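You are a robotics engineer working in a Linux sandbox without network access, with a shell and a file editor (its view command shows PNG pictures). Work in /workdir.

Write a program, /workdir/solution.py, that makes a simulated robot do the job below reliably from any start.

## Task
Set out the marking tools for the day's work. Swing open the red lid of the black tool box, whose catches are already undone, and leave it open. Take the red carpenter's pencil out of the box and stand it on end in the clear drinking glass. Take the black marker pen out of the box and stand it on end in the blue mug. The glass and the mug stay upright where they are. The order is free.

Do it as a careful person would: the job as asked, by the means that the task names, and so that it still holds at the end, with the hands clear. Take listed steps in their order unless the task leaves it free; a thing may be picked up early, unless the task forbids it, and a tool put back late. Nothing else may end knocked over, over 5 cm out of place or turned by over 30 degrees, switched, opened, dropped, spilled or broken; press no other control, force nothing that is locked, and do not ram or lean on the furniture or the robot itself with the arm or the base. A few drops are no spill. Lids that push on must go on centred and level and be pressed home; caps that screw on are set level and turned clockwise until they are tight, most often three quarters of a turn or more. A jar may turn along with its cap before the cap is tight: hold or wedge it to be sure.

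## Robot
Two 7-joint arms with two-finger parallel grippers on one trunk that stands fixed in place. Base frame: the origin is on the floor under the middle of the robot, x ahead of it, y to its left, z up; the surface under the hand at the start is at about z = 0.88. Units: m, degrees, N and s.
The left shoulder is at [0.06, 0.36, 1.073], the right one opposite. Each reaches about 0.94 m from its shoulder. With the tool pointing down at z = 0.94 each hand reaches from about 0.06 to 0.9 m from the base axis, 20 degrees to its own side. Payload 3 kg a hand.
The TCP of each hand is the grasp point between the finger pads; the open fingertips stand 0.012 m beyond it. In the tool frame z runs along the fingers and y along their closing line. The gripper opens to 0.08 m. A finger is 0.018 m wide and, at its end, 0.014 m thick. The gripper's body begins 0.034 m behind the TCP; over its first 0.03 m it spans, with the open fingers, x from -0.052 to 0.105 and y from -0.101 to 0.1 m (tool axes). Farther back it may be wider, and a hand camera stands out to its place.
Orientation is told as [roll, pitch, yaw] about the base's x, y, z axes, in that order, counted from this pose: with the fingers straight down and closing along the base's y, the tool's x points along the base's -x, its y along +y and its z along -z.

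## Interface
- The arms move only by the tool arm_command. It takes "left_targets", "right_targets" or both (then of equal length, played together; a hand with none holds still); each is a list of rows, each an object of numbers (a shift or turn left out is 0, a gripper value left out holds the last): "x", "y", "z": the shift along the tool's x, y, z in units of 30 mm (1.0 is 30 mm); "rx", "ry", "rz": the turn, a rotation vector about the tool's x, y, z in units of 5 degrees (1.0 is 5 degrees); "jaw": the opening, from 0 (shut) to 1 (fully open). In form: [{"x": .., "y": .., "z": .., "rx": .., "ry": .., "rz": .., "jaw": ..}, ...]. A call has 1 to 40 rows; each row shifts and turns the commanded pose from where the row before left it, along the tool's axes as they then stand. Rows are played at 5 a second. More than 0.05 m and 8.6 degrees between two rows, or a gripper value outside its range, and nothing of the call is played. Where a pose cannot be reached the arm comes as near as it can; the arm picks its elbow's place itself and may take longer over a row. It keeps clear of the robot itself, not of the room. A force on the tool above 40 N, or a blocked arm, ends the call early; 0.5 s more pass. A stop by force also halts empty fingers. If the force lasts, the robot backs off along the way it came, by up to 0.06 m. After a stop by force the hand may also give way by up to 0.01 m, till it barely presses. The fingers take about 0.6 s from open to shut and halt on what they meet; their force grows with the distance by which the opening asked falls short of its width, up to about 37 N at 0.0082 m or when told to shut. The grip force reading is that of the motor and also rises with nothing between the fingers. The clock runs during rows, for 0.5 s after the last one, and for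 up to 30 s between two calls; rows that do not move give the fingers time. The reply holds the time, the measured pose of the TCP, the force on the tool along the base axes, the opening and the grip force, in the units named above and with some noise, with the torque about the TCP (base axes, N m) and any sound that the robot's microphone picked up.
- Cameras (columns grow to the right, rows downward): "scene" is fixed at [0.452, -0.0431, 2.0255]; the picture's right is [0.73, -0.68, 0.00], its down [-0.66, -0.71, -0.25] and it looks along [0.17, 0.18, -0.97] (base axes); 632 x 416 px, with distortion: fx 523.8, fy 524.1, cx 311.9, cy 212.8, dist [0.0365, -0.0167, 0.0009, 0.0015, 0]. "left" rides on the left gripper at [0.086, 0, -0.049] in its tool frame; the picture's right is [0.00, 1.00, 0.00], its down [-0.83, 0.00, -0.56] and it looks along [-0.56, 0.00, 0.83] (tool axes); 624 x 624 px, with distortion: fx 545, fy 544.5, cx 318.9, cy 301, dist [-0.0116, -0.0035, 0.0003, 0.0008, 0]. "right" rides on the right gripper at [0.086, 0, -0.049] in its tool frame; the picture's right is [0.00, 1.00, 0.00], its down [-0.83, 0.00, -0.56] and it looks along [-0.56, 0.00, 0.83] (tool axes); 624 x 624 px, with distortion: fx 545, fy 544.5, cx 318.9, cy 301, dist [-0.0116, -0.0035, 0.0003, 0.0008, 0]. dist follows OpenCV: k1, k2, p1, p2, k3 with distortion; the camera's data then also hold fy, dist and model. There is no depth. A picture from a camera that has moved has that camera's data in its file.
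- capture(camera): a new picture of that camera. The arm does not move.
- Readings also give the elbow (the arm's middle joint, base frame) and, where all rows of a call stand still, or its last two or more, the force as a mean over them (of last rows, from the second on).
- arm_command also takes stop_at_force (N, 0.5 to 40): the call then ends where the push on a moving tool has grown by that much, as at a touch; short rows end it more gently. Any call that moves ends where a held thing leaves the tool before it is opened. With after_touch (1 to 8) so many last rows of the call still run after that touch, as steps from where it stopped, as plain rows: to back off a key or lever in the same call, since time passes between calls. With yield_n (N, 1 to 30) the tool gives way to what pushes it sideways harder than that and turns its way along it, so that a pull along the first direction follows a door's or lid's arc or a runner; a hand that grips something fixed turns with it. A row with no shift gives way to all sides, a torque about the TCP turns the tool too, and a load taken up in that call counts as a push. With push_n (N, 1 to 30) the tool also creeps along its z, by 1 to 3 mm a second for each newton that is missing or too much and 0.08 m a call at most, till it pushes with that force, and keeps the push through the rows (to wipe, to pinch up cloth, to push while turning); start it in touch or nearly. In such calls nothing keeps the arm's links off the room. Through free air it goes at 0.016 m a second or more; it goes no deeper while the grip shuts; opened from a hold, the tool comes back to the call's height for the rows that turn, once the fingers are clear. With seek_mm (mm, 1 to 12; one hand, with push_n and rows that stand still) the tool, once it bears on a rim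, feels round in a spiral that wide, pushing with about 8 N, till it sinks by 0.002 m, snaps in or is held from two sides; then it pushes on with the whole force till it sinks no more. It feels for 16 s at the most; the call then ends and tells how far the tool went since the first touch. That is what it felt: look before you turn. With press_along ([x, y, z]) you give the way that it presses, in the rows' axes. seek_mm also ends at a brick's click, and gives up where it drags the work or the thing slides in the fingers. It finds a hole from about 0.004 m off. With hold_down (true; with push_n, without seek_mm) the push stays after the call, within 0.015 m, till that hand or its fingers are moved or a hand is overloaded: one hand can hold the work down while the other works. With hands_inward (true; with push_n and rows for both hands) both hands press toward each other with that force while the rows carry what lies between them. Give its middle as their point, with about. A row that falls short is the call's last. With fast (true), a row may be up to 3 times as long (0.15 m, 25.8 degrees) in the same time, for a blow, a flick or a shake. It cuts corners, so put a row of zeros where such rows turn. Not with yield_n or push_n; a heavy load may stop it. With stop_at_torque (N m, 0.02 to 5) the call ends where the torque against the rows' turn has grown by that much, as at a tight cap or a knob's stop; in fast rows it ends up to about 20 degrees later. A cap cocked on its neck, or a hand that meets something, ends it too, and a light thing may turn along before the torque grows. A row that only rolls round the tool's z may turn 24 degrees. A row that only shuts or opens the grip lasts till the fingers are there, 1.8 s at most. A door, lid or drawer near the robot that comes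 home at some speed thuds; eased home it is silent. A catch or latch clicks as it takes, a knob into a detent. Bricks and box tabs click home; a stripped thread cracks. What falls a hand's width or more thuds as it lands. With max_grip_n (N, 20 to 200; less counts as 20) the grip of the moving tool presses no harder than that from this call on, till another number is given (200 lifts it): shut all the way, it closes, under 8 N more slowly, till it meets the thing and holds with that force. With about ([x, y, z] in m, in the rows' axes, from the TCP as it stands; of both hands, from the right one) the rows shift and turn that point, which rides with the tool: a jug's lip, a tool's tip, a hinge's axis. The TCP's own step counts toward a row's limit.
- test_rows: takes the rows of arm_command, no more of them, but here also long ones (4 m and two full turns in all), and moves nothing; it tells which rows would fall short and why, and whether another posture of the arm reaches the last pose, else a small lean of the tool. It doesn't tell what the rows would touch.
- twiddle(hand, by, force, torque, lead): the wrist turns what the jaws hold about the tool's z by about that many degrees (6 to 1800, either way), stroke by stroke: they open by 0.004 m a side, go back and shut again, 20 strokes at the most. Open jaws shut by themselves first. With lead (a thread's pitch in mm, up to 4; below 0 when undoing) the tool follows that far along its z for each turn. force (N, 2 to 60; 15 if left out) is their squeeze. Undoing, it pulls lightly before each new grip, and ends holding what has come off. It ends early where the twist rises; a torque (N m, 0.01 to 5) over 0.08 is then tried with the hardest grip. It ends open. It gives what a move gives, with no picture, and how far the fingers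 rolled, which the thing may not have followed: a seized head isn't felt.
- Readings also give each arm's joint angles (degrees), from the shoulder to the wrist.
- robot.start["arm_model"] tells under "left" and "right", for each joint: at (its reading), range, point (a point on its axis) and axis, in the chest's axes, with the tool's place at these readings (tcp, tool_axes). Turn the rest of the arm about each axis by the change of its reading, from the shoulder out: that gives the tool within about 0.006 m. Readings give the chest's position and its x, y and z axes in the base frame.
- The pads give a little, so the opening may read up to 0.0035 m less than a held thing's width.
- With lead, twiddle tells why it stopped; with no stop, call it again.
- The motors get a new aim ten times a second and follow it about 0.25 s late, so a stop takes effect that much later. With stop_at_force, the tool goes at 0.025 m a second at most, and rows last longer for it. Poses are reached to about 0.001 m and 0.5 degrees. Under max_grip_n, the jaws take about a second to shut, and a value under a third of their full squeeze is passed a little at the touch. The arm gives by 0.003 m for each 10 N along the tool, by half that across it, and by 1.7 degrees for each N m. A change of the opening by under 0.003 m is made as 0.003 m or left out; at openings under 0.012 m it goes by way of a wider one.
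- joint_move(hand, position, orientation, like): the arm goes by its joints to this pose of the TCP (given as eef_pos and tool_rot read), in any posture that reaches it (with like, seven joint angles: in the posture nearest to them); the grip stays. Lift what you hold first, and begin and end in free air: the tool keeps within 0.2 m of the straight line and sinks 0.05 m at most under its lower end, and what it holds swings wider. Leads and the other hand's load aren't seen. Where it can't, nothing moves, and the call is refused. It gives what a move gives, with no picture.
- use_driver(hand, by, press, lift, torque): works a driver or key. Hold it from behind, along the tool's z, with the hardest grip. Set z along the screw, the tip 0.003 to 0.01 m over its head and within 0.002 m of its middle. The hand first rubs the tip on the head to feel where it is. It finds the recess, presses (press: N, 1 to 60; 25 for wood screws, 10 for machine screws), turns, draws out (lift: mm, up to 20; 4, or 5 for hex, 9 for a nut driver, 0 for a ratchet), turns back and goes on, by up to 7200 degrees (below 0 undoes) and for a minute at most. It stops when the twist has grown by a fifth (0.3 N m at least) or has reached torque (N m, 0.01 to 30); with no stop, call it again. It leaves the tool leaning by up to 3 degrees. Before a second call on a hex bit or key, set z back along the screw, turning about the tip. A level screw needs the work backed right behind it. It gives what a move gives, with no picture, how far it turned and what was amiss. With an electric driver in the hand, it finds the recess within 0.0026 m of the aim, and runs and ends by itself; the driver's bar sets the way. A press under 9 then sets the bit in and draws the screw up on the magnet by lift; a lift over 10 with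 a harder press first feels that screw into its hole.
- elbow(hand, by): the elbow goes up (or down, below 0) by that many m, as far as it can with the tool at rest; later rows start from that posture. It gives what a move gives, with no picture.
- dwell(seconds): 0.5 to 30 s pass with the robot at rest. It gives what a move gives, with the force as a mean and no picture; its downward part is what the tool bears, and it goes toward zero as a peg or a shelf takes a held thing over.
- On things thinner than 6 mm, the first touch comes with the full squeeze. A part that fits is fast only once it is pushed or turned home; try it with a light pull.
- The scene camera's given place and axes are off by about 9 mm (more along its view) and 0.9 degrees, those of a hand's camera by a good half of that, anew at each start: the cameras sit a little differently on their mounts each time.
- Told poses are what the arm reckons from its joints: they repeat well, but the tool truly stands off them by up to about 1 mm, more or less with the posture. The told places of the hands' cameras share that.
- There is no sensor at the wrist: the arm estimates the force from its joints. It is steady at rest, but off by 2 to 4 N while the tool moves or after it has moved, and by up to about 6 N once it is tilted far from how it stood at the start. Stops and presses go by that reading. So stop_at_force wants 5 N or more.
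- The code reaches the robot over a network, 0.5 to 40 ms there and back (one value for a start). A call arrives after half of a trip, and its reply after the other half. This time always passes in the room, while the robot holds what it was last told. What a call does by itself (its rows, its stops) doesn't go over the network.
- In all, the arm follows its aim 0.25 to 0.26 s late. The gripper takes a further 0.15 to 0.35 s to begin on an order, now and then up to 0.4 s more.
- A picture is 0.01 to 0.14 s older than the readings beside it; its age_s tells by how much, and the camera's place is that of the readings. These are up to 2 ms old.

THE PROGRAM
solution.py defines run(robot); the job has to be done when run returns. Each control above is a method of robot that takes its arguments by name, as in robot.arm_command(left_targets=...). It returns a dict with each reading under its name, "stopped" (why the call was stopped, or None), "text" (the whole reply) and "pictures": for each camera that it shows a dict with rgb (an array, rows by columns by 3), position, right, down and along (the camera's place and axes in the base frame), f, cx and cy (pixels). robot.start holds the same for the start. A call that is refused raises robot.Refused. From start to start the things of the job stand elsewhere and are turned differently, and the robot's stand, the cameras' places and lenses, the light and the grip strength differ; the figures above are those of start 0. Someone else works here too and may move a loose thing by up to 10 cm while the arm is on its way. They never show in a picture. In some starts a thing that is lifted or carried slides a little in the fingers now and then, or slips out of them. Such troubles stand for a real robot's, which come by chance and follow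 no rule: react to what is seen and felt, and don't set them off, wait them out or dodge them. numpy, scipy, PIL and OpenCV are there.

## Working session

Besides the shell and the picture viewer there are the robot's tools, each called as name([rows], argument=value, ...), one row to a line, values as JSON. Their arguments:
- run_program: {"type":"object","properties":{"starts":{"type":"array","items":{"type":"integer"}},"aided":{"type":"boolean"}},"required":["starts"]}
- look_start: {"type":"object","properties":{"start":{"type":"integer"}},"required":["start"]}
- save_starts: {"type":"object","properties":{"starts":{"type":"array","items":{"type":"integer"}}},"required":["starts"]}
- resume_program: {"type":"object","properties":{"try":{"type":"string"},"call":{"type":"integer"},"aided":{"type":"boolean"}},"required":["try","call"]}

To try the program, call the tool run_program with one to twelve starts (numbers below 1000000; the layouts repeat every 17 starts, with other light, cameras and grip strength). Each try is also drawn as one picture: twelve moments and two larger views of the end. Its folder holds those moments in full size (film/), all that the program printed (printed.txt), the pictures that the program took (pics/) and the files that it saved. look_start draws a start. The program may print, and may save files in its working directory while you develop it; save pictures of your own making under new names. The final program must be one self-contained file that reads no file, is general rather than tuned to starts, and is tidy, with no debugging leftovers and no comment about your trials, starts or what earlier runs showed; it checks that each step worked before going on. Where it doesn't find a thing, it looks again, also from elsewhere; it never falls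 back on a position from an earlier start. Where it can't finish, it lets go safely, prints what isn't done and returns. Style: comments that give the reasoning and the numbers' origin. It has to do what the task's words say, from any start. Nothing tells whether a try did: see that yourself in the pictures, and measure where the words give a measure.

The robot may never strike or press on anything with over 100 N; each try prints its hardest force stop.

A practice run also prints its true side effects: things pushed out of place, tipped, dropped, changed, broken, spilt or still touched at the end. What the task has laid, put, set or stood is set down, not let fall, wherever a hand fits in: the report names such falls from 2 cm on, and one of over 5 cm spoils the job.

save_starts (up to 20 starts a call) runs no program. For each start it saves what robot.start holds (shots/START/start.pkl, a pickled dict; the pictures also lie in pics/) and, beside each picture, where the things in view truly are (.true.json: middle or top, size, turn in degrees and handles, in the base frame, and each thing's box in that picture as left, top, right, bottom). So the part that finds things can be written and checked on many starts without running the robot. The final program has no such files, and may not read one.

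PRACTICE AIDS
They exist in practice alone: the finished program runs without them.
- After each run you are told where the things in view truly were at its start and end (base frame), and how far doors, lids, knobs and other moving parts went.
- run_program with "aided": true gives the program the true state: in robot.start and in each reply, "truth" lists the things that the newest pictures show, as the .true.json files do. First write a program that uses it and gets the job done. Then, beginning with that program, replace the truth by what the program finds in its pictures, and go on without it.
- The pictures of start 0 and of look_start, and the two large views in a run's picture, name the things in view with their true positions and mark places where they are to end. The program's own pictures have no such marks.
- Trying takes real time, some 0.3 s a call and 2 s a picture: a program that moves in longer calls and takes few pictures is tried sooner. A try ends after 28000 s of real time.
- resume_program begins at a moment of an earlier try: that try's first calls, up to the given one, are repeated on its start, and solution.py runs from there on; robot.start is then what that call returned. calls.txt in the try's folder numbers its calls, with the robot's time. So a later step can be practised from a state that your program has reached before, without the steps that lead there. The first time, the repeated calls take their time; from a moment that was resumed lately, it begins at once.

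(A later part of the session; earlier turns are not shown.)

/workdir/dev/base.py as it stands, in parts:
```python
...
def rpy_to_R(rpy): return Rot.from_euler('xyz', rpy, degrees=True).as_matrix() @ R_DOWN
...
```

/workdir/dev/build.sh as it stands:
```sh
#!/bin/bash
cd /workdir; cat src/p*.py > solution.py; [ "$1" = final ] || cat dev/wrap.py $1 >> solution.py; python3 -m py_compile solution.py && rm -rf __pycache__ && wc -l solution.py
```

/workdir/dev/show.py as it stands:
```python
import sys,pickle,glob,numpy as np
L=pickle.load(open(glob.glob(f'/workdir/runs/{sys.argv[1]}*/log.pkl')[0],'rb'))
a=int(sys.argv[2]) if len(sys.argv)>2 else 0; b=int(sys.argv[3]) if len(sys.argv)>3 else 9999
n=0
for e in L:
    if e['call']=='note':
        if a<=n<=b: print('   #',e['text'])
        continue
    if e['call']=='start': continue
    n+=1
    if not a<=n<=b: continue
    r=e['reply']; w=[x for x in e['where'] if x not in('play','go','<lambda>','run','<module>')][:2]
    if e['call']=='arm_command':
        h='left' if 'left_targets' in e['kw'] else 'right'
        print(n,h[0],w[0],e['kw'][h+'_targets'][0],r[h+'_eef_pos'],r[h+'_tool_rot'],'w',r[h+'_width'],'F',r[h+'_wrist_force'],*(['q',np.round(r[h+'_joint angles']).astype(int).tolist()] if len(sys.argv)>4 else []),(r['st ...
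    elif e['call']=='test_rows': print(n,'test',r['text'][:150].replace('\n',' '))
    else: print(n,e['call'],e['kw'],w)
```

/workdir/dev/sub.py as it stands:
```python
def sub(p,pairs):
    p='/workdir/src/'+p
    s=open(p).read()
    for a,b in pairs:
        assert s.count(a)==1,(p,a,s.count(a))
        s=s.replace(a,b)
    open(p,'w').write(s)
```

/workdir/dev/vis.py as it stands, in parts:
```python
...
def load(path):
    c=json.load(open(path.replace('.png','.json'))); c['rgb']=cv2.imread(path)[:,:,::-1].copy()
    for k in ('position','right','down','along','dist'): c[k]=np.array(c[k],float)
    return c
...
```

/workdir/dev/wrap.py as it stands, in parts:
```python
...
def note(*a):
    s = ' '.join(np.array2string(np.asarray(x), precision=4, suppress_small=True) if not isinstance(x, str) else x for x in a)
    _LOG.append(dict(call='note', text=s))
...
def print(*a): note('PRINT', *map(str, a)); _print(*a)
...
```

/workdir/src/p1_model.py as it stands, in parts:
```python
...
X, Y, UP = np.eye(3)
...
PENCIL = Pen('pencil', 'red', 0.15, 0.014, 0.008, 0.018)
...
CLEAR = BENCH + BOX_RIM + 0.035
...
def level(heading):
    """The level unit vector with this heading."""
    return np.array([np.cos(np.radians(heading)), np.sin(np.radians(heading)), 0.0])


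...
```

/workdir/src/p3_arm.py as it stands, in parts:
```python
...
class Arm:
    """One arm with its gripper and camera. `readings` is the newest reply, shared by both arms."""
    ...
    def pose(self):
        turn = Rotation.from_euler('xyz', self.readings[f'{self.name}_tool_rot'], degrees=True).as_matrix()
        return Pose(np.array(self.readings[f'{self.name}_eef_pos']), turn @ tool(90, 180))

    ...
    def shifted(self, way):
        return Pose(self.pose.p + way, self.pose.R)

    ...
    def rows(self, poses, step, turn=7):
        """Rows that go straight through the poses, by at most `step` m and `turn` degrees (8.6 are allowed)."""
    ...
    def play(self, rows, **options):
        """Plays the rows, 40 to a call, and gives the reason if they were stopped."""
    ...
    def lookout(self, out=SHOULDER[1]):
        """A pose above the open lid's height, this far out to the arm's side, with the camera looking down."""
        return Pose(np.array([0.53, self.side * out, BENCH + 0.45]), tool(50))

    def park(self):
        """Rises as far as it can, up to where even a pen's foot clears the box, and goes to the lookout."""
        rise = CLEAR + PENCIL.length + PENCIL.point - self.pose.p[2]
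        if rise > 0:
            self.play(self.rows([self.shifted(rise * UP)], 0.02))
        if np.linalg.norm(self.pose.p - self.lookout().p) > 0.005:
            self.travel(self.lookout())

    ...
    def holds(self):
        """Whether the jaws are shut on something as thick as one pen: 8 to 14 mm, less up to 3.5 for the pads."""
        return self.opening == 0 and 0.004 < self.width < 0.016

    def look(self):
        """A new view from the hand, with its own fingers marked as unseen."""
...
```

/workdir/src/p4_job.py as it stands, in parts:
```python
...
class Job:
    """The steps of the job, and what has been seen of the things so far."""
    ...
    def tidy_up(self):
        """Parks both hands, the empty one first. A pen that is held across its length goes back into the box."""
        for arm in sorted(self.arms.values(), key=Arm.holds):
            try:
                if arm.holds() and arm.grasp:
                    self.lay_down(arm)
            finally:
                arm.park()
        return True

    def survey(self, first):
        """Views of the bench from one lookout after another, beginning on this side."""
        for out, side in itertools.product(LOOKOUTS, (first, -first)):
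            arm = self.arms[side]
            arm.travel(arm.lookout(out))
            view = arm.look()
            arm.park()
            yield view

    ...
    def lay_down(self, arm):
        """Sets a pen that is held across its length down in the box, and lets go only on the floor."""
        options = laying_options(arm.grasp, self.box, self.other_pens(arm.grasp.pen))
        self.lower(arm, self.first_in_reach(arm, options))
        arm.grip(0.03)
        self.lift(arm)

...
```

run_program(starts=[59,60], aided=true)

```text
start 59: the program ran to its end; ended at 371 s after 146 calls; force stops 0; side effects: marker on the floor; pencil on the floor; marker was dropped, not set down; picture: runs/021_start59/film.png
truly, at the start (base frame, m): tool box lid middle [0.727, 0.1, 1.044], turned to -0.0 degrees (shut 0.0, open 105.0); tumbler middle [0.545, 0.588, 0.926], turned -104.0 degrees; mug middle [0.615, -0.18, 0.927], turned 22.0 degrees
truly, at the end (base frame, m): tool box lid middle [0.902, 0.105, 1.099], turned to 105.0 degrees (shut 0.0, open 105.0); carpenter pencil middle [0.317, 0.564, 0.004], turned 1.0 degrees; tumbler middle [0.545, 0.588, 0.926], turned -104.0 degrees; marker pen middle [0.175, -0.397, 0.006], turned -31.0 degrees; mug middle [0.615, -0.18, 0.927], turned 22.0 degrees; left tool box catch middle [0.602, 0.216, 0.96], turned to 100.0 degrees (shut 0.0, open 100.0); bench drill chuck middle [0.9, -0.317, 1.096], turned to -0.0 degrees (shut 0.0, open 360.0); bench drill trigger middle [0.879, -0.375, 1.05], slid to -0.0 (shut 0.0, open 0.007); bench drill middle [0.869, -0.401, 1.032], turned 70.0 degrees
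truly, parts that move: tool box lid turns from 0 (shut) to 105 (open) degrees: -0 at the start, -0 to 105 on the way, 105 at the end; left tool box catch turns from 0 (shut) to 100 (open) degrees: 100 at the start, 100 to 100 on the way, 100 at the end; bench drill chuck turns from 0 (shut) to 360 (open) degrees: -0 at the start, -0 to -0 on the way, -0 at the end; bench drill trigger slides from 0 (shut) to 7 (open) mm: -0 at the start, -0 to -0 on the way, -0 at the end; right tool box catch turns from 0 (shut) to 100 (open) degrees: 100 at the start, 100 to 100 on the way, 100 at the end; dowel slides from 0 (shut) to 14 (open) mm: 0 at the start, 0 to 0 on the way, 0 at the end; first old screw head turns from 0 (shut) to 360 (open) degrees: 0 at the start, 0 to 0 on the way, 0 at the end; bench impact driver chuck turns from 0 (shut) to 360 (open) degrees: -0 at the start, -0 to -0 on the way, -0 at the end
the mug isn't where it was seen before
the right arm was stopped (right hand): the held thing left the tool; the commanded pose is now the measured one
the marker is not to be seen in any place where a hand can take it
the glass isn't where it was seen before
the left arm was stopped in row 8 (left hand): the held thing left the tool; the commanded pose is now the measured one
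the pencil is not to be seen in any place where a hand can take it
Not done: the marker is not in the mug; the pencil is not in the glass

start 60: the program ran to its end; ended at 277 s after 136 calls; force stops 0; side effects: none; picture: runs/021_start60/film.png
truly, at the start (base frame, m): tool box lid middle [0.727, 0.05, 1.044], turned to -0.0 degrees (shut 0.0, open 105.0); tumbler middle [0.571, 0.34, 0.926], turned 135.0 degrees; mug middle [0.727, -0.397, 0.927], turned -120.0 degrees
truly, at the end (base frame, m): tool box lid middle [0.903, 0.057, 1.099], turned to 105.0 degrees (shut 0.0, open 105.0); carpenter pencil middle [0.736, 0.06, 0.959], turned 105.0 degrees; tumbler middle [0.571, 0.34, 0.926], turned 135.0 degrees; marker pen middle [0.737, -0.38, 0.947], turned -90.0 degrees; mug middle [0.727, -0.397, 0.927], turned -120.0 degrees; left tool box catch middle [0.603, 0.168, 0.96], turned to 100.0 degrees (shut 0.0, open 100.0); bench drill direction switch middle [0.868, -0.444, 1.067], slid to 0.004 (shut -0.004, open 0.004); bench drill chuck middle [0.9, -0.367, 1.096], turned to -0.0 degrees (shut 0.0, open 360.0)
truly, parts that move: tool box lid turns from 0 (shut) to 105 (open) degrees: -0 at the start, -0 to 105 on the way, 105 at the end; left tool box catch turns from 0 (shut) to 100 (open) degrees: 100 at the start, 100 to 100 on the way, 100 at the end; bench drill direction switch slides from -4 (shut) to 4 (open) mm: 4 at the start, 4 to 4 on the way, 4 at the end; bench drill chuck turns from 0 (shut) to 360 (open) degrees: -0 at the start, -0 to -0 on the way, -0 at the end; right tool box catch turns from 0 (shut) to 100 (open) degrees: 100 at the start, 100 to 100 on the way, 100 at the end; dowel slides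 from 0 (shut) to 14 (open) mm: 0 at the start, 0 to 0 on the way, 0 at the end; first old screw head turns from 0 (shut) to 360 (open) degrees: 0 at the start, 0 to 0 on the way, 0 at the end; bench drill trigger slides from 0 (shut) to 7 (open) mm: -0 at the start, -0 to -0 on the way, -0 at the end
the mug isn't where it was seen before
the glass isn't where it was seen before
the glass isn't where it was seen before
the glass isn't where it was seen before
Not done: the pencil is not in the glass
```

```bash
cd /workdir/dev; timeout 100 python3 rep.py 021 'PRINT' | sed 's/ #/\n   #/g' | cut -c1-220; python3 show.py 021_start59 48 70 q | cut -c1-260
```

```text
021_start59 M off 472 z [-0.002, 0.013] tilt 113 P off 229 z [0.0, 0.008] tilt 180
   #PRINT the mug isn't where it was seen before 
    58 tidy_up STOP stopped (right hand): the held thing left the tool; the commanded pose is now the measured one 
    58 tidy_up MOVE M [-194. -337.  277.]->[-356. -462. -143.] yaw -137.0->2.0 tilt 77
   #PRINT the right arm was stopped (right hand): the held thing left the tool; the commanded pose is now the measured one 
    59 tidy_up MOVE M [-356. -462. -143.]->[-555. -497. -874.] yaw 2.0->-31.0 tilt 113
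   #PRINT the marker is not to be seen in any place where a hand can take it 
    95 lift SLIDE P right [18.7  0.5  8.2]->[17.9  0.3 10.3] tilt 3
   #PRINT the glass isn't where it was seen before 
    114 stand STOP stopped in row 8 (left hand): the held thing left the tool; the commanded pose is now the measured one 
    114 stand MOVE P [-158.  260.  400.]->[-370.  240. -232.] yaw -180.0->-3.0 tilt 66
   #PRINT the left arm was stopped in row 8 (left hand): the held thing left the tool; the commanded pose is now the measured one 
    115 reaches MOVE P [-370.  240. -232.]->[-388.  237. -312.] yaw -3.0->4.0 tilt 50 
    116 sees_standing MOVE P [-388.  237. -312.]->[-413.  464. -876.] yaw 4.0->1.0 tilt 180
   #PRINT the pencil is not to be seen in any place where a hand can take it
   #PRINT Not done: the marker is not in the mug; the pencil is not in the glass
021_start60 M off 1 z [0.887, 1.007] tilt 90 P off 325 z [0.884, 1.034] tilt 89
   #PRINT the mug isn't where it was seen before
   #PRINT the glass isn't where it was seen before 
    112 stand SLIDE P left [-1.4 -1.  62.5]->[ 0.1  0.8 62.4] tilt 90
   #PRINT the glass isn't where it was seen before 
    115 tidy_up SLIDE P left [ 0.5  1.  63.1]->[-0.8 -0.5 62.1] tilt 90
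   #PRINT the glass isn't where it was seen before
   #PRINT Not done: the pencil is not in the glass
48 r ease 5 [0.7099, 0.036, 1.1567] [44.8, 0.0, -0.1] w 0.0399 F [-2.5, -1.9, -0.5] q [4, 30, 26, 78, 32, 58, 12] 
49 r grip 1 [0.71, 0.0356, 1.1564] [44.7, 0.0, -0.2] w 0.0111 F [-1.9, -2.7, -0.2] q [4, 30, 26, 78, 32, 58, 12] 
50 l grip 1 [0.7106, 0.0726, 1.1299] [0.2, -45.2, -90.2] w 0.0362 F [-0.5, -2.7, -2.3] q [-7, 23, 27, 90, 38, 61, -90] 
51 l hand_over 4 [0.7106, 0.1151, 1.1724] [0.2, -45.2, -90.2] w 0.0362 F [0.2, -1.6, -2.2] q [-11, 20, 26, 88, 39, 68, -90] 
52 l park 2 [0.7103, 0.1151, 1.2057] [0.2, -45.1, -90.1] w 0.0362 F [1.8, -2.7, -1.3] q [-10, 20, 26, 84, 38, 71, -88] 
53 joint_move {'hand': 'left', 'position': [0.53, 0.36, 1.33], 'orientation': [1.2722218725854067e-14, 40.00000000000001, 180.0], 'like': [0, 0, 0, 110, 0, 50, -170.0]} ['travel', 'park']
54 test every row is in reach
55 r stand 17 [0.5365, -0.2373, 1.1472] [0.2, 0.0, -0.1] w 0.0111 F [0.3, 1.0, -0.8] q [-4, -13, 17, 121, 4, 71, 11] 
56 capture {'camera': 'right'} ['look', 'stand']
   # find_ring stand mug [ 0.5652 -0.2557  0.975 ] 0.17
   # PRINT the mug isn't where it was seen before
57 r park 3 [0.5361, -0.237, 1.2062] [0.2, 0.0, -0.1] w 0.0111 F [1.0, -0.7, -1.6] q [-4, -13, 16, 113, 4, 80, 11] 
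58 joint_move {'hand': 'right', 'position': [0.53, -0.36, 1.33], 'orientation': [1.2722218725854067e-14, 40.00000000000001, 180.0], 'like': [0, 0, 0, 110, 0, 50, -170.0]} ['travel', 'park']
   # PRINT the right arm was stopped (right hand): the held thing left the tool; the commanded pose is now the measured one
59 joint_move {'hand': 'right', 'position': [0.53, -0.36, 1.33], 'orientation': [1.2722218725854067e-14, 40.00000000000001, 180.0], 'like': [0, 0, 0, 110, 0, 50, -170.0]} ['travel', 'park']
60 joint_move {'hand': 'right', 'position': [0.53, -0.36, 1.33], 'orientation': [1.2722218725854067e-14, 40.00000000000001, 180.0], 'like': [0, 0, 0, 110, 0, 50, -170.0]} ['travel', 'survey']
61 capture {'camera': 'right'} ['look', 'survey']
   # find_ring locate_cup mug [ 0.597  -0.1864  0.975 ] 0.95
62 joint_move {'hand': 'left', 'position': [0.6465258864768206, 0.10454132103717144, 1.29], 'orientation': [0.0, 40.00000000000001, -179.94941589283252], 'like': [0, 0, 0, 110, 0, 50, -169.94941589283252]} ['travel', 'look_into_box']
63 capture {'camera': 'left'} ['look', 'look_into_box']
   # fit_box look_into_box dark [0.7314 0.1044 0.0949] 0.94
   # find_bar sightings marker 1 [0.7525 0.2686 0.89  ] 6.5287 0.16
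64 joint_move {'hand': 'left', 'position': [0.53, 0.36, 1.33], 'orientation': [1.2722218725854067e-14, 40.00000000000001, 180.0], 'like': [0, 0, 0, 110, 0, 50, -170.0]} ['travel', 'park']
65 joint_move {'hand': 'right', 'position': [0.53, -0.36, 1.33], 'orientation': [1.2722218725854067e-14, 40.00000000000001, 180.0], 'like': [0, 0, 0, 110, 0, 50, -170.0]} ['travel', 'survey']
66 capture {'camera': 'right'} ['look', 'survey']
   # find_bar sightings marker 0 [ 0.3874 -0.2415  0.886 ] 83.2277 0.36
   # find_bar sightings marker 1 [ 0.7707 -0.0843  0.89  ] -0.4265 -0.02
67 joint_move {'hand': 'left', 'position': [0.53, 0.36, 1.33], 'orientation': [1.2722218725854067e-14, 40.00000000000001, 180.0], 'like': [0, 0, 0, 110, 0, 50, -170.0]} ['travel', 'survey']
68 capture {'camera': 'left'} ['look', 'survey']
   # find_bar sightings marker 0 [0.8031 0.4686 0.886 ] 80.6583 0.42
   # find_bar sightings marker 1 [0.8142 0.2134 0.89  ] -86.0599 0.03
69 joint_move {'hand': 'right', 'position': [0.53, -0.12, 1.33], 'orientation': [1.2722218725854067e-14, 40.00000000000001, 180.0], 'like': [0, 0, 0, 110, 0, 50, -170.0]} ['travel', 'survey']
70 capture {'camera': 'right'} ['look', 'survey']
```

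View /workdir/runs/021_start59/film.png

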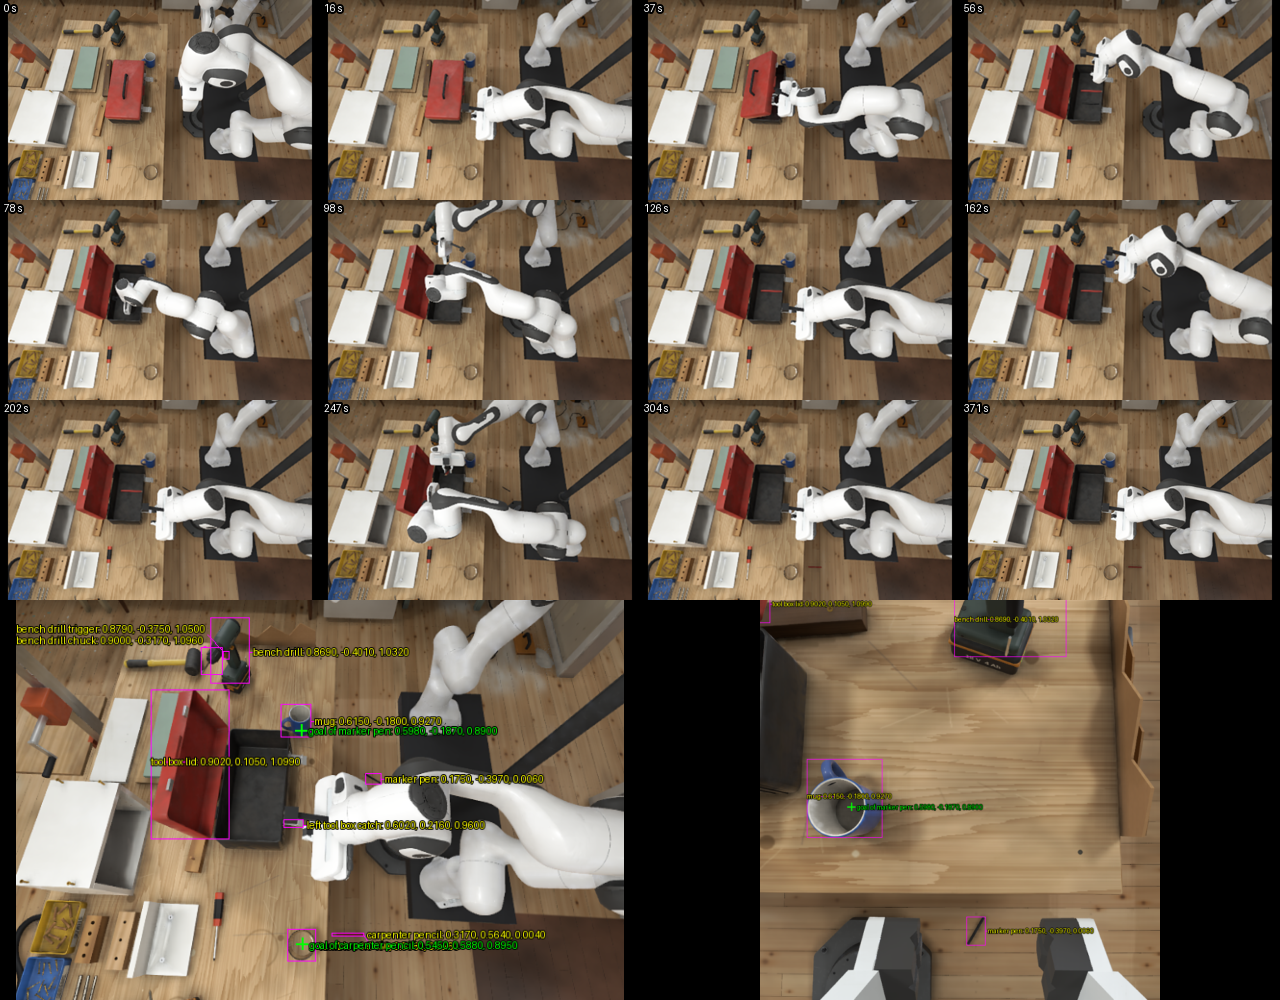

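```bash
cd /workdir/dev; cat > t30.py <<'E'
import sys,pickle,glob,numpy as np
from base import rpy_to_R
np.set_printoptions(precision=1,suppress=True,linewidth=220)
L=pickle.load(open(glob.glob(f'/workdir/runs/{sys.argv[1]}*/log.pkl')[0],'rb')); a,b=int(sys.argv[2]),int(sys.argv[3]); h=sys.argv[4]; nm=sys.argv[5]
n=0; st={}
for e in L:
    if e['call']=='note': continue
    n+=e['call']!='start'; r=e['reply']; st.update({k:v for k,v in r.items() if k!='truth'})
    if a<=n<=b and e['call']!='test_rows':
        q=[(rpy_to_R(st[h+'_tool_rot']).T@(np.array(t['centre'])-st[h+'_eef_pos'])*1e3,t['centre'],t['tilt']) for t in r.get('truth',[]) if nm in t['name']]
        print(n,e['call'][:5],[x for x in e['where'] if x not in('play','go')][0],st['time_s'],st[h+'_eef_pos'],st[h+'_tool_rot'],st[h+'_width'],st[h+'_grasp_force'],q, (r.get('stopped') or '')[:40])
E
python3 t30.py 021_start59 47 59 right marker; python3 t30.py 021_start59 98 115 left pencil;  python3 t30.py 021_start60 100 130 left pencil
```

```text
47 arm_c hand_over 97.8 [0.7114, 0.0026, 1.1898] [44.8, 0.0, -0.2] 0.0399 0.1 [(array([ 1.6, -0.7, 94.9]), [0.71, 0.069, 1.122], 49)] 
48 arm_c ease 100.2 [0.7099, 0.036, 1.1567] [44.8, 0.0, -0.1] 0.0399 0.1 [(array([-1. , -1. , 47.9]), [0.711, 0.069, 1.122], 49)] 
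49 arm_c grip 101.5 [0.71, 0.0356, 1.1564] [44.7, 0.0, -0.2] 0.0111 34.3 [(array([-0.9,  0.3, 48.7]), [0.711, 0.07, 1.122], 50)] 
50 arm_c grip 102.7 [0.7099, 0.036, 1.1567] [44.8, 0.0, -0.1] 0.0111 34.1 [(array([-1. ,  0.4, 49.3]), [0.711, 0.071, 1.122], 49)] 
51 arm_c hand_over 104.0 [0.71, 0.0359, 1.1566] [44.8, 0.0, -0.1] 0.0111 34.2 [(array([-0.9, -0.2, 48.6]), [0.711, 0.07, 1.122], 49)] 
52 arm_c park 104.9 [0.71, 0.036, 1.1567] [44.8, 0.0, -0.1] 0.0111 33.4 [(array([-0.9,  0.4, 49.3]), [0.711, 0.071, 1.122], 49)] 
53 joint travel 107.7 [0.7102, 0.036, 1.1566] [44.8, 0.0, -0.1] 0.0111 33.8 [(array([-0.7,  0.5, 49.2]), [0.711, 0.071, 1.122], 49)] 
55 arm_c stand 111.7 [0.5365, -0.2373, 1.1472] [0.2, 0.0, -0.1] 0.0111 34.1 [(array([-0.5,  0.1, 49.2]), [0.537, -0.237, 1.098], 90)] 
56 captu look 111.7 [0.5365, -0.2373, 1.1472] [0.2, 0.0, -0.1] 0.0111 34.1 [(array([-0.5,  0.1, 49.2]), [0.537, -0.237, 1.098], 90)] 
57 arm_c park 112.9 [0.5361, -0.237, 1.2062] [0.2, 0.0, -0.1] 0.0111 33.8 [(array([ 0.1, -0.2, 49.2]), [0.536, -0.237, 1.157], 90)] 
58 joint travel 117.7 [0.5315, -0.3565, 1.3257] [0.1, 38.5, 174.5] 0.0 27.0 [(array([-488.8,   19.9,  363.5]), [0.374, -0.362, 0.737], 77)] stopped (right hand): the held thing lef
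59 joint travel 118.5 [0.53, -0.3596, 1.3304] [0.1, 39.9, 180.0] 0.0 26.5 [(array([-1121.9,    36. ,   788.4]), [0.175, -0.397, 0.006], 113)] 
98 joint travel 246.8 [0.7081, 0.264, 1.2503] [-45.0, -0.1, -0.1] 0.0401 0.1 [(array([ -0.1, -68.4, 266.8]), [0.708, 0.027, 1.11], 47)] 
99 arm_c hand_over 248.7 [0.708, 0.1052, 1.1897] [-45.0, 0.1, 0.1] 0.0401 0.1 [(array([ -0. ,   1.1, 111.7]), [0.708, 0.027, 1.11], 47)] 
100 arm_c ease 251.1 [0.7082, 0.0719, 1.1571] [-45.0, 0.1, 0.2] 0.0401 0.0 [(array([ 0.3,  1.6, 65.1]), [0.708, 0.027, 1.11], 47)] 
101 arm_c grip 252.5 [0.7082, 0.0718, 1.1572] [-45.0, 0.1, 0.2] 0.008 34.2 [(array([ 0.3,  1. , 65.8]), [0.708, 0.026, 1.11], 45)] 
102 arm_c grip 253.4 [0.7082, 0.0719, 1.1569] [-45.0, 0.1, 0.2] 0.008 33.7 [(array([ 0.3,  0.7, 65.6]), [0.708, 0.026, 1.11], 45)] 
103 arm_c hand_over 254.6 [0.7083, 0.0718, 1.157] [-45.0, 0.1, 0.2] 0.008 33.8 [(array([ 0.4,  0.8, 65.6]), [0.708, 0.026, 1.11], 45)] 
104 arm_c park 255.5 [0.7083, 0.0719, 1.1571] [-45.0, 0.1, 0.2] 0.008 34.3 [(array([ 0.4,  0.8, 65.8]), [0.708, 0.026, 1.11], 45)] 
105 joint travel 258.4 [0.708, 0.0716, 1.157] [-45.0, 0.1, 0.1] 0.008 33.6 [(array([-0. ,  1. , 65.5]), [0.708, 0.026, 1.11], 45)] 
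107 arm_c stand 265.2 [0.4848, 0.6369, 1.1955] [0.0, 0.0, -0.1] 0.008 33.8 [(array([ 0.8,  0.1, 65.5]), [0.484, 0.637, 1.13], 90)] 
108 captu look 265.2 [0.4848, 0.6369, 1.1955] [0.0, 0.0, -0.1] 0.008 33.8 [(array([ 0.8,  0.1, 65.5]), [0.484, 0.637, 1.13], 90)] 
109 arm_c park 266.0 [0.4848, 0.6371, 1.205] [-0.1, 0.1, -0.1] 0.008 33.9 [(array([ 0.7,  0. , 66. ]), [0.484, 0.637, 1.139], 90)] 
110 joint travel 270.0 [0.5298, 0.3601, 1.3305] [-0.2, 40.1, -179.8] 0.008 34.1 [(array([-0.2, -0.5, 65.8]), [0.572, 0.361, 1.28], 90)] 
111 joint travel 270.8 [0.5301, 0.3596, 1.3306] [-0.1, 40.0, 179.8] 0.008 34.1 [(array([-0.4, -0.4, 65.7]), [0.572, 0.36, 1.28], 90)] 
112 captu look 270.8 [0.5301, 0.3596, 1.3306] [-0.1, 40.0, 179.8] 0.008 34.1 [(array([-0.4, -0.4, 65.7]), [0.572, 0.36, 1.28], 90)] 
114 arm_c stand 273.1 [0.5199, 0.4228, 1.2985] [21.7, 22.6, -134.0] 0.0 25.0 [(array([-407.5, -251.2,  475.8]), [0.36, 0.34, 0.648], 66)] stopped in row 8 (left hand): the held t
100 arm_c grip 200.9 [0.7158, 0.0482, 1.1583] [-44.8, 0.2, -0.2] 0.0079 28.8 [(array([-0.5,  1.3, 62.6]), [0.716, 0.005, 1.113], 45)] 
101 arm_c hand_over 202.0 [0.7159, 0.0482, 1.1581] [-44.8, 0.3, -0.2] 0.0079 28.5 [(array([-0.5,  1.1, 62.4]), [0.716, 0.005, 1.113], 45)] 
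102 arm_c park 202.9 [0.716, 0.0482, 1.1582] [-44.8, 0.2, -0.2] 0.0079 29.1 [(array([-0.3,  1.2, 62.5]), [0.716, 0.005, 1.113], 45)] 
103 joint travel 205.7 [0.7157, 0.0481, 1.1583] [-44.8, 0.2, -0.2] 0.0079 29.0 [(array([ 0.4,  1.3, 62.5]), [0.715, 0.005, 1.113], 45)] 
105 arm_c stand 210.3 [0.5086, 0.3863, 1.1937] [-0.1, -0.2, 0.1] 0.0079 29.1 [(array([-0.2,  0.8, 62.7]), [0.509, 0.387, 1.131], 90)] 
106 captu look 210.3 [0.5086, 0.3863, 1.1937] [-0.1, -0.2, 0.1] 0.0079 29.1 [(array([-0.2,  0.8, 62.7]), [0.509, 0.387, 1.131], 90)] 
107 arm_c park 211.0 [0.5085, 0.3869, 1.2056] [-0.1, -0.2, 0.1] 0.0079 28.5 [(array([-0.3,  0.2, 62.6]), [0.509, 0.387, 1.143], 90)] 
108 joint travel 215.6 [0.5297, 0.3601, 1.3308] [0.1, 40.2, -179.7] 0.0079 29.4 [(array([-1.5, -0.8, 62.6]), [0.569, 0.361, 1.282], 90)] 
109 joint travel 216.3 [0.5298, 0.36, 1.3307] [0.2, 40.1, -179.7] 0.0079 28.7 [(array([-1.4, -0. , 62.5]), [0.569, 0.36, 1.282], 90)] 
110 captu look 216.3 [0.5298, 0.36, 1.3307] [0.2, 40.1, -179.7] 0.0079 28.7 [(array([-1.4, -0. , 62.5]), [0.569, 0.36, 1.282], 90)] 
112 arm_c stand 223.5 [0.5091, 0.3892, 1.1944] [0.0, 0.0, -0.2] 0.0079 29.5 [(array([ 0.1,  0.8, 62.4]), [0.509, 0.39, 1.132], 90)] 
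113 captu look 223.5 [0.5091, 0.3892, 1.1944] [0.0, 0.0, -0.2] 0.0079 29.5 [(array([ 0.1,  0.8, 62.4]), [0.509, 0.39, 1.132], 90)] 
114 arm_c park 224.3 [0.5095, 0.389, 1.2061] [0.0, 0.0, -0.3] 0.0079 28.7 [(array([ 0.5,  1. , 63.1]), [0.509, 0.39, 1.143], 90)] 
115 joint travel 228.8 [0.5297, 0.3602, 1.3301] [-0.3, 40.0, 179.9] 0.0079 29.6 [(array([-0.8, -0.5, 62.1]), [0.569, 0.361, 1.282], 90)] 
116 joint travel 229.6 [0.5298, 0.3603, 1.33] [-0.2, 39.9, -180.0] 0.0079 28.6 [(array([-1.4, -0.5, 62.7]), [0.569, 0.361, 1.281], 90)] 
117 captu look 229.6 [0.5298, 0.3603, 1.33] [-0.2, 39.9, -180.0] 0.0079 28.6 [(array([-1.4, -0.5, 62.7]), [0.569, 0.361, 1.281], 90)] 
119 arm_c stand 236.8 [0.51, 0.388, 1.1951] [-0.1, -0.2, -0.3] 0.0079 28.9 [(array([ 0.2,  0.1, 63.1]), [0.51, 0.388, 1.132], 90)] 
120 captu look 236.8 [0.51, 0.388, 1.1951] [-0.1, -0.2, -0.3] 0.0079 28.9 [(array([ 0.2,  0.1, 63.1]), [0.51, 0.388, 1.132], 90)] 
121 arm_c park 237.5 [0.5095, 0.3876, 1.206] [-0.1, -0.1, -0.2] 0.0079 28.9 [(array([-0.4,  0.5, 63. ]), [0.51, 0.388, 1.143], 90)] 
122 joint travel 242.1 [0.5302, 0.3604, 1.3302] [0.0, 39.9, -179.8] 0.0079 29.0 [(array([-0.4, -0.5, 62.5]), [0.57, 0.361, 1.282], 90)] 
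125 arm_c put_back 248.8 [0.6921, 0.0753, 1.192] [-4.4, -9.2, 0.3] 0.0079 28.9 [(array([ 0.2,  0.5, 62.9]), [0.702, 0.071, 1.13], 86)] 
127 arm_c ease 255.0 [0.7356, 0.0569, 1.0675] [0.5, 0.0, 0.0] 0.0079 29.6 [(array([-0.4,  0.6, 62.5]), [0.736, 0.058, 1.005], 91)] 
128 arm_c set_down 260.8 [0.7356, 0.0571, 1.0216] [0.5, 0.0, 0.0] 0.0079 28.5 [(array([-0.4,  0.4, 62.6]), [0.736, 0.058, 0.959], 91)] stopped in row 27 (left hand): the force
129 arm_c set_down 261.5 [0.7356, 0.0572, 1.0224] [0.5, 0.0, 0.0] 0.0079 28.8 [(array([ 0.6,  0.3, 62.4]), [0.735, 0.058, 0.96], 91)] 
130 arm_c grip 262.6 [0.7356, 0.0572, 1.0225] [0.5, 0.0, 0.0] 0.03 0.1 [(array([ 0.6,  1.2, 63.5]), [0.735, 0.059, 0.959], 90)] 
```

```bash
cd /workdir/dev; python3 - <<'E'
from sub import sub
sub('p3_arm.py',[
('''    def park(self):
        """Rises as far as it can, up to where even a pen's foot clears the box, and goes to the lookout."""
        rise = CLEAR + PENCIL.length + PENCIL.point - self.pose.p[2]
        if rise > 0:
            self.play(self.rows([self.shifted(rise * UP)], 0.02))
''','''    def rise(self):
        """Rises as far as it can, up to where even a pen's foot clears the box."""
        way = CLEAR + PENCIL.length + PENCIL.point - self.pose.p[2]
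        if way > 0:
            self.play(self.rows([self.shifted(way * UP)], 0.02))

    def park(self):
        """Goes out of the other arm's way, to the lookout."""
        self.rise()
''')])
sub('p4_job.py',[
('''        """Parks both hands, the empty one first. A pen that is held across its length goes back into the box."""
        for arm in sorted(self.arms.values(), key=Arm.holds):
            try:
                if arm.holds() and arm.grasp:
                    self.lay_down(arm)
            finally:
                arm.park()
        return True
''','''        """Parks the hands, the empty one first. A pen that is held across its length goes back into the box.

        One that is held by its end stays in the hand, and stays low: from a lookout it would bounce off the bench
        if it slipped.
        """
        for arm in sorted(self.arms.values(), key=Arm.holds):
            if arm.holds() and not arm.grasp:
                arm.rise()
                continue
            try:
                if arm.holds():
                    self.lay_down(arm)
            finally:
                arm.park()
        return True
'''),
('''        """Views of the bench from one lookout after another, beginning on this side."""
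''','''        """Views of the bench: from a hand that waits with a pen, then from the lookouts, beginning on this side."""
        yield from (arm.look() for arm in self.arms.values() if arm.holds())
''')])
E
cat > cupmove.py <<'E'

# dev: a stale cup place, once for each pen
_stand = Job.stand; _n = set(); _rng = np.random.default_rng()
def _stand2(self, arm, pen, cup):
    if pen not in _n:
        _n.add(pen); d = _rng.uniform(0.05, 0.1) * level(_rng.uniform(0, 360)); note('PRINT STALE', d); self.cups[cup] = self.cups[cup] + d
    return _stand(self, arm, pen, cup)
Job.stand = _stand2
E
grep -l "left the tool" ../runs/*/printed.txt; cd ..; dev/build.sh dev/cupmove.py
```

```text
../runs/012_start19/printed.txt
../runs/018_start50/printed.txt
../runs/018_start51/printed.txt
../runs/018_start52/printed.txt
../runs/018_start53/printed.txt
../runs/018_start54/printed.txt
../runs/018_start55/printed.txt
../runs/020_start51/printed.txt
../runs/020_start52/printed.txt
../runs/020_start53/printed.txt
../runs/020_start56/printed.txt
../runs/020_start57/printed.txt
../runs/020_start58/printed.txt
../runs/021_start59/printed.txt
1160 solution.py
```

run_program(starts=[59,61,62,63], aided=true)

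```text
start 59: the program ran to its end; ended at 271 s after 145 calls; force stops 0; side effects: none; picture: runs/022_start59/film.png
truly, at the start (base frame, m): tool box lid middle [0.727, 0.1, 1.044], turned to -0.0 degrees (shut 0.0, open 105.0); tumbler middle [0.545, 0.588, 0.926], turned -104.0 degrees; mug middle [0.615, -0.18, 0.927], turned 22.0 degrees
truly, at the end (base frame, m): tool box lid middle [0.902, 0.105, 1.099], turned to 105.0 degrees (shut 0.0, open 105.0); carpenter pencil middle [0.545, 0.586, 0.967], turned -90.0 degrees; tumbler middle [0.545, 0.588, 0.926], turned -104.0 degrees; marker pen middle [0.598, -0.186, 0.947], turned 0.0 degrees; mug middle [0.615, -0.18, 0.927], turned 22.0 degrees; left tool box catch middle [0.601, 0.215, 0.96], turned to 100.0 degrees (shut 0.0, open 100.0); bench drill direction switch middle [0.868, -0.394, 1.067], slid to 0.004 (shut -0.004, open 0.004); bench drill chuck middle [0.9, -0.317, 1.096], turned to -0.0 degrees (shut 0.0, open 360.0); bench drill trigger middle [0.879, -0.375, 1.05], slid to -0.0 (shut 0.0, open 0.007); bench drill middle [0.869, -0.401, 1.032], turned 70.0 degrees
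truly, parts that move: tool box lid turns from 0 (shut) to 105 (open) degrees: -0 at the start, -0 to 105 on the way, 105 at the end; left tool box catch turns from 0 (shut) to 100 (open) degrees: 100 at the start, 100 to 100 on the way, 100 at the end; bench drill chuck turns from 0 (shut) to 360 (open) degrees: -0 at the start, -0 to -0 on the way, -0 at the end; bench drill trigger slides from 0 (shut) to 7 (open) mm: -0 at the start, -0 to -0 on the way, -0 at the end; right tool box catch turns from 0 (shut) to 100 (open) degrees: 100 at the start, 100 to 100 on the way, 100 at the end; dowel slides from 0 (shut) to 14 (open) mm: 0 at the start, 0 to 0 on the way, 0 at the end; first old screw head turns from 0 (shut) to 360 (open) degrees: 0 at the start, 0 to 0 on the way, 0 at the end; cam lock turns from 0 (shut) to 180 (open) degrees: 0 at the start, 0 to 0 on the way, 0 at the end
the fingers came up without the marker
the mug isn't where it was seen before
the glass isn't where it was seen before
The lid is open and both pens stand in their cups.

start 61: the program ran to its end; ended at 236 s after 129 calls; force stops 0; side effects: none; picture: runs/022_start61/film.png
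truly, at the start (base frame, m): tool box lid middle [0.727, -0.05, 1.044], turned to -0.0 degrees (shut 0.0, open 105.0); tumbler middle [0.619, 0.373, 0.926], turned 71.0 degrees; mug middle [0.673, -0.333, 0.927], turned 101.0 degrees
truly, at the end (base frame, m): tool box lid middle [0.903, -0.055, 1.099], turned to 105.0 degrees (shut 0.0, open 105.0); carpenter pencil middle [0.62, 0.376, 0.967], turned 93.0 degrees; tumbler middle [0.619, 0.373, 0.926], turned 71.0 degrees; marker pen middle [0.671, -0.35, 0.947], turned 45.0 degrees; mug middle [0.673, -0.333, 0.927], turned 101.0 degrees; right tool box catch middle [0.603, -0.166, 0.96], turned to 100.0 degrees (shut 0.0, open 100.0)
truly, parts that move: tool box lid turns from 0 (shut) to 105 (open) degrees: -0 at the start, -0 to 105 on the way, 105 at the end; right tool box catch turns from 0 (shut) to 100 (open) degrees: 100 at the start, 100 to 100 on the way, 100 at the end; left tool box catch turns from 0 (shut) to 100 (open) degrees: 100 at the start, 100 to 100 on the way, 100 at the end; bench drill chuck turns from 0 (shut) to 360 (open) degrees: -0 at the start, -0 to -0 on the way, -0 at the end; first old screw head turns from 0 (shut) to 360 (open) degrees: 0 at the start, 0 to 0 on the way, 0 at the end; bench drill trigger slides from 0 (shut) to 7 (open) mm: -0 at the start, -0 to -0 on the way, -0 at the end; dowel slides from 0 (shut) to 14 (open) mm: 0 at the start, 0 to 0 on the way, 0 at the end; cam lock turns from 0 (shut) to 180 (open) degrees: 0 at the start, 0 to 0 on the way, 0 at the end
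the mug isn't where it was seen before
the glass isn't where it was seen before
The lid is open and both pens stand in their cups.

start 62: the program ran to its end; ended at 226 s after 127 calls; force stops 0; side effects: none; picture: runs/022_start62/film.png
truly, at the start (base frame, m): tool box lid middle [0.727, 0.1, 1.044], turned to -0.0 degrees (shut 0.0, open 105.0); tumbler middle [0.707, 0.379, 0.926], turned -160.0 degrees; mug middle [0.54, -0.186, 0.927], turned 20.0 degrees
truly, at the end (base frame, m): tool box lid middle [0.902, 0.1, 1.099], turned to 105.0 degrees (shut 0.0, open 105.0); carpenter pencil middle [0.707, 0.377, 0.967], turned -180.0 degrees; tumbler middle [0.707, 0.379, 0.926], turned -160.0 degrees; marker pen middle [0.522, -0.189, 0.947], turned -135.0 degrees; mug middle [0.54, -0.186, 0.927], turned 20.0 degrees; left tool box catch middle [0.603, 0.213, 0.96], turned to 100.0 degrees (shut 0.0, open 100.0); bench drill chuck middle [0.9, -0.317, 1.096], turned to -0.0 degrees (shut 0.0, open 360.0); bench drill trigger middle [0.879, -0.375, 1.05], slid to -0.0 (shut 0.0, open 0.007); bench drill middle [0.869, -0.401, 1.032], turned 70.0 degrees
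truly, parts that move: tool box lid turns from 0 (shut) to 105 (open) degrees: -0 at the start, -0 to 105 on the way, 105 at the end; left tool box catch turns from 0 (shut) to 100 (open) degrees: 100 at the start, 100 to 100 on the way, 100 at the end; bench drill direction switch slides from -4 (shut) to 4 (open) mm: 4 at the start, 4 to 4 on the way, 4 at the end; bench drill chuck turns from 0 (shut) to 360 (open) degrees: -0 at the start, -0 to -0 on the way, -0 at the end; bench drill trigger slides from 0 (shut) to 7 (open) mm: -0 at the start, -0 to -0 on the way, -0 at the end; right tool box catch turns from 0 (shut) to 100 (open) degrees: 100 at the start, 100 to 100 on the way, 100 at the end; dowel slides from 0 (shut) to 14 (open) mm: 0 at the start, 0 to 0 on the way, 0 at the end; first old screw head turns from 0 (shut) to 360 (open) degrees: 0 at the start, 0 to 0 on the way, 0 at the end
the mug isn't where it was seen before
the glass isn't where it was seen before
The lid is open and both pens stand in their cups.

start 63: the program ran to its end; ended at 226 s after 133 calls; force stops 0; side effects: none; picture: runs/022_start63/film.png
truly, at the start (base frame, m): tool box lid middle [0.777, 0.1, 1.044], turned to -0.0 degrees (shut 0.0, open 105.0); tumbler middle [0.698, 0.493, 0.926], turned 114.0 degrees; mug middle [0.681, -0.292, 0.927], turned -91.0 degrees
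truly, at the end (base frame, m): tool box lid middle [0.953, 0.105, 1.099], turned to 105.0 degrees (shut 0.0, open 105.0); carpenter pencil middle [0.696, 0.492, 0.967], turned -24.0 degrees; tumbler middle [0.698, 0.493, 0.926], turned 114.0 degrees; marker pen middle [0.683, -0.273, 0.947], turned 3.0 degrees; mug middle [0.681, -0.292, 0.927], turned -91.0 degrees; left tool box catch middle [0.653, 0.216, 0.96], turned to 100.0 degrees (shut 0.0, open 100.0)
truly, parts that move: tool box lid turns from 0 (shut) to 105 (open) degrees: -0 at the start, -0 to 105 on the way, 105 at the end; left tool box catch turns from 0 (shut) to 100 (open) degrees: 100 at the start, 100 to 100 on the way, 100 at the end; right tool box catch turns from 0 (shut) to 100 (open) degrees: 100 at the start, 100 to 100 on the way, 100 at the end; dowel slides from 0 (shut) to 14 (open) mm: 0 at the start, 0 to 0 on the way, 0 at the end; cam lock turns from 0 (shut) to 180 (open) degrees: 0 at the start, 0 to 0 on the way, 0 at the end; bench drill chuck turns from 0 (shut) to 360 (open) degrees: -0 at the start, -0 to -0 on the way, -0 at the end; bench drill direction switch slides from -4 (shut) to 4 (open) mm: 4 at the start, 4 to 4 on the way, 4 at the end; bench drill trigger slides from 0 (shut) to 7 (open) mm: -0 at the start, -0 to -0 on the way, -0 at the end
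the mug isn't where it was seen before
the glass isn't where it was seen before
The lid is open and both pens stand in their cups.
```

```bash
cd /workdir/dev; timeout 100 python3 rep.py 022 'PRINT STALE|find_ring (locate|stand)' | sed 's/ #/\n   #/g' | cut -c1-200 | grep -v '^   #find_ring stand.* 0\.[5-9]' ; python3 rep.py 012_start19 PRINT | cut -c1-600
```

```text
022_start59 M off 1 z [0.887, 1.007] tilt 90 P off 2 z [0.892, 1.042] tilt 90
   #find_ring locate_cup glass [0.5449 0.5857 0.972 ] 0.97
   #find_ring locate_cup mug [ 0.5972 -0.1874 0.975 ] 0.94
   #find_ring locate_cup mug [ 0.5974 -0.1875 0.975 ] 0.93 
    39 lower MOVE M [-11.  52.  10.]->[37. 99. 10.] yaw -180.0->-180.0 tilt 23
   #find_ring locate_cup mug [ 0.5971 -0.1872 0.975 ] 0.95
   #PRINT STALE [ 0.0546 -0.0487 0. ]
   #find_ring locate_cup mug [ 0.6005 -0.1851 0.975 ] 0.64
   #find_ring locate_cup glass [0.5452 0.5862 0.972 ] 1. 
    109 lift SLIDE P right [17.9  0.8  8.3]->[17.6  0.1 11.7] tilt 3
   #PRINT STALE [-0.0349 0.0458 0. ]
   #find_ring locate_cup glass [0.5449 0.5869 0.972 ] 0.93
022_start61 M off 6 z [0.887, 1.007] tilt 90 P off 3 z [0.892, 1.042] tilt 90
   #find_ring locate_cup glass [0.6149 0.3725 0.972 ] 0.57
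   #find_ring locate_cup mug [ 0.6802 -0.3489 0.975 ] 0.98
   #find_ring locate_cup mug [ 0.68 -0.3489 0.975 ] 1.
   #PRINT STALE [ 0.072 -0.0037 0. ]
   #find_ring locate_cup mug [ 0.6728 -0.3486 0.975 ] 0.36
   #find_ring locate_cup mug [ 0.68 -0.3492 0.975 ] 0.88
   #find_ring locate_cup glass [0.615 0.3723 0.972 ] 0.59
   #PRINT STALE [0.0355 0.0353 0. ]
   #find_ring locate_cup glass [0.6213 0.3751 0.972 ] 0.74
022_start62 M off 4 z [0.887, 1.007] tilt 90 P off 2 z [0.892, 1.042] tilt 90
   #find_ring locate_cup glass [0.7017 0.3749 0.972 ] 0.87
   #find_ring locate_cup mug [ 0.5223 -0.1915 0.975 ] 0.96
   #find_ring locate_cup mug [ 0.5226 -0.192 0.975 ] 0.96 
    44 offer SLIDE M left [-0.3 -0.9 10.1]->[0.7 0.6 9.2] tilt 58
   #PRINT STALE [0.0287 0.0674 0. ]
   #find_ring locate_cup mug [ 0.5233 -0.1903 0.975 ] 0.8
   #find_ring locate_cup glass [0.7017 0.3754 0.972 ] 0.86
   #PRINT STALE [-0.0597 -0.032 0. ]
   #find_ring locate_cup glass [0.7086 0.3782 0.972 ] 0.74
022_start63 M off 2 z [0.887, 1.007] tilt 90 P off 2 z [0.892, 1.042] tilt 90
   #find_ring locate_cup glass [0.6964 0.4918 0.972 ] 0.92
   #find_ring locate_cup mug [ 0.6826 -0.2778 0.975 ] 0.93
   #find_ring locate_cup mug [ 0.683 -0.2776 0.975 ] 0.96
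   #PRINT STALE [0.0225 0.0623 0. ]
   #find_ring locate_cup mug [ 0.6816 -0.2736 0.975 ] 0.92
   #find_ring locate_cup glass [0.6966 0.4923 0.972 ] 0.9
   #PRINT STALE [-0.0508 -0.0082 0. ]
   #find_ring locate_cup glass [0.6932 0.4918 0.972 ] 0.91
012_start19 M off 508 z [0.882, 0.897] tilt 23 P off 212 z [0.88, 1.03] tilt 100 
    40 pick MOVE M [-10.  56.  10.]->[ 24. 118.  10.] yaw 179.0->-179.0 tilt 23 
    42 pick STOP stopped in row 11 (left hand): the force on the tool changed by as much as was asked; the commanded pose now l 
    76 pick STOP stopped in row 11 (right hand): the force on the tool changed by as much as was asked; the commanded pose now  
    93 stand STOP stopped in row 14 (left hand): the held thing left the tool; the commanded pose is now the measured one
```

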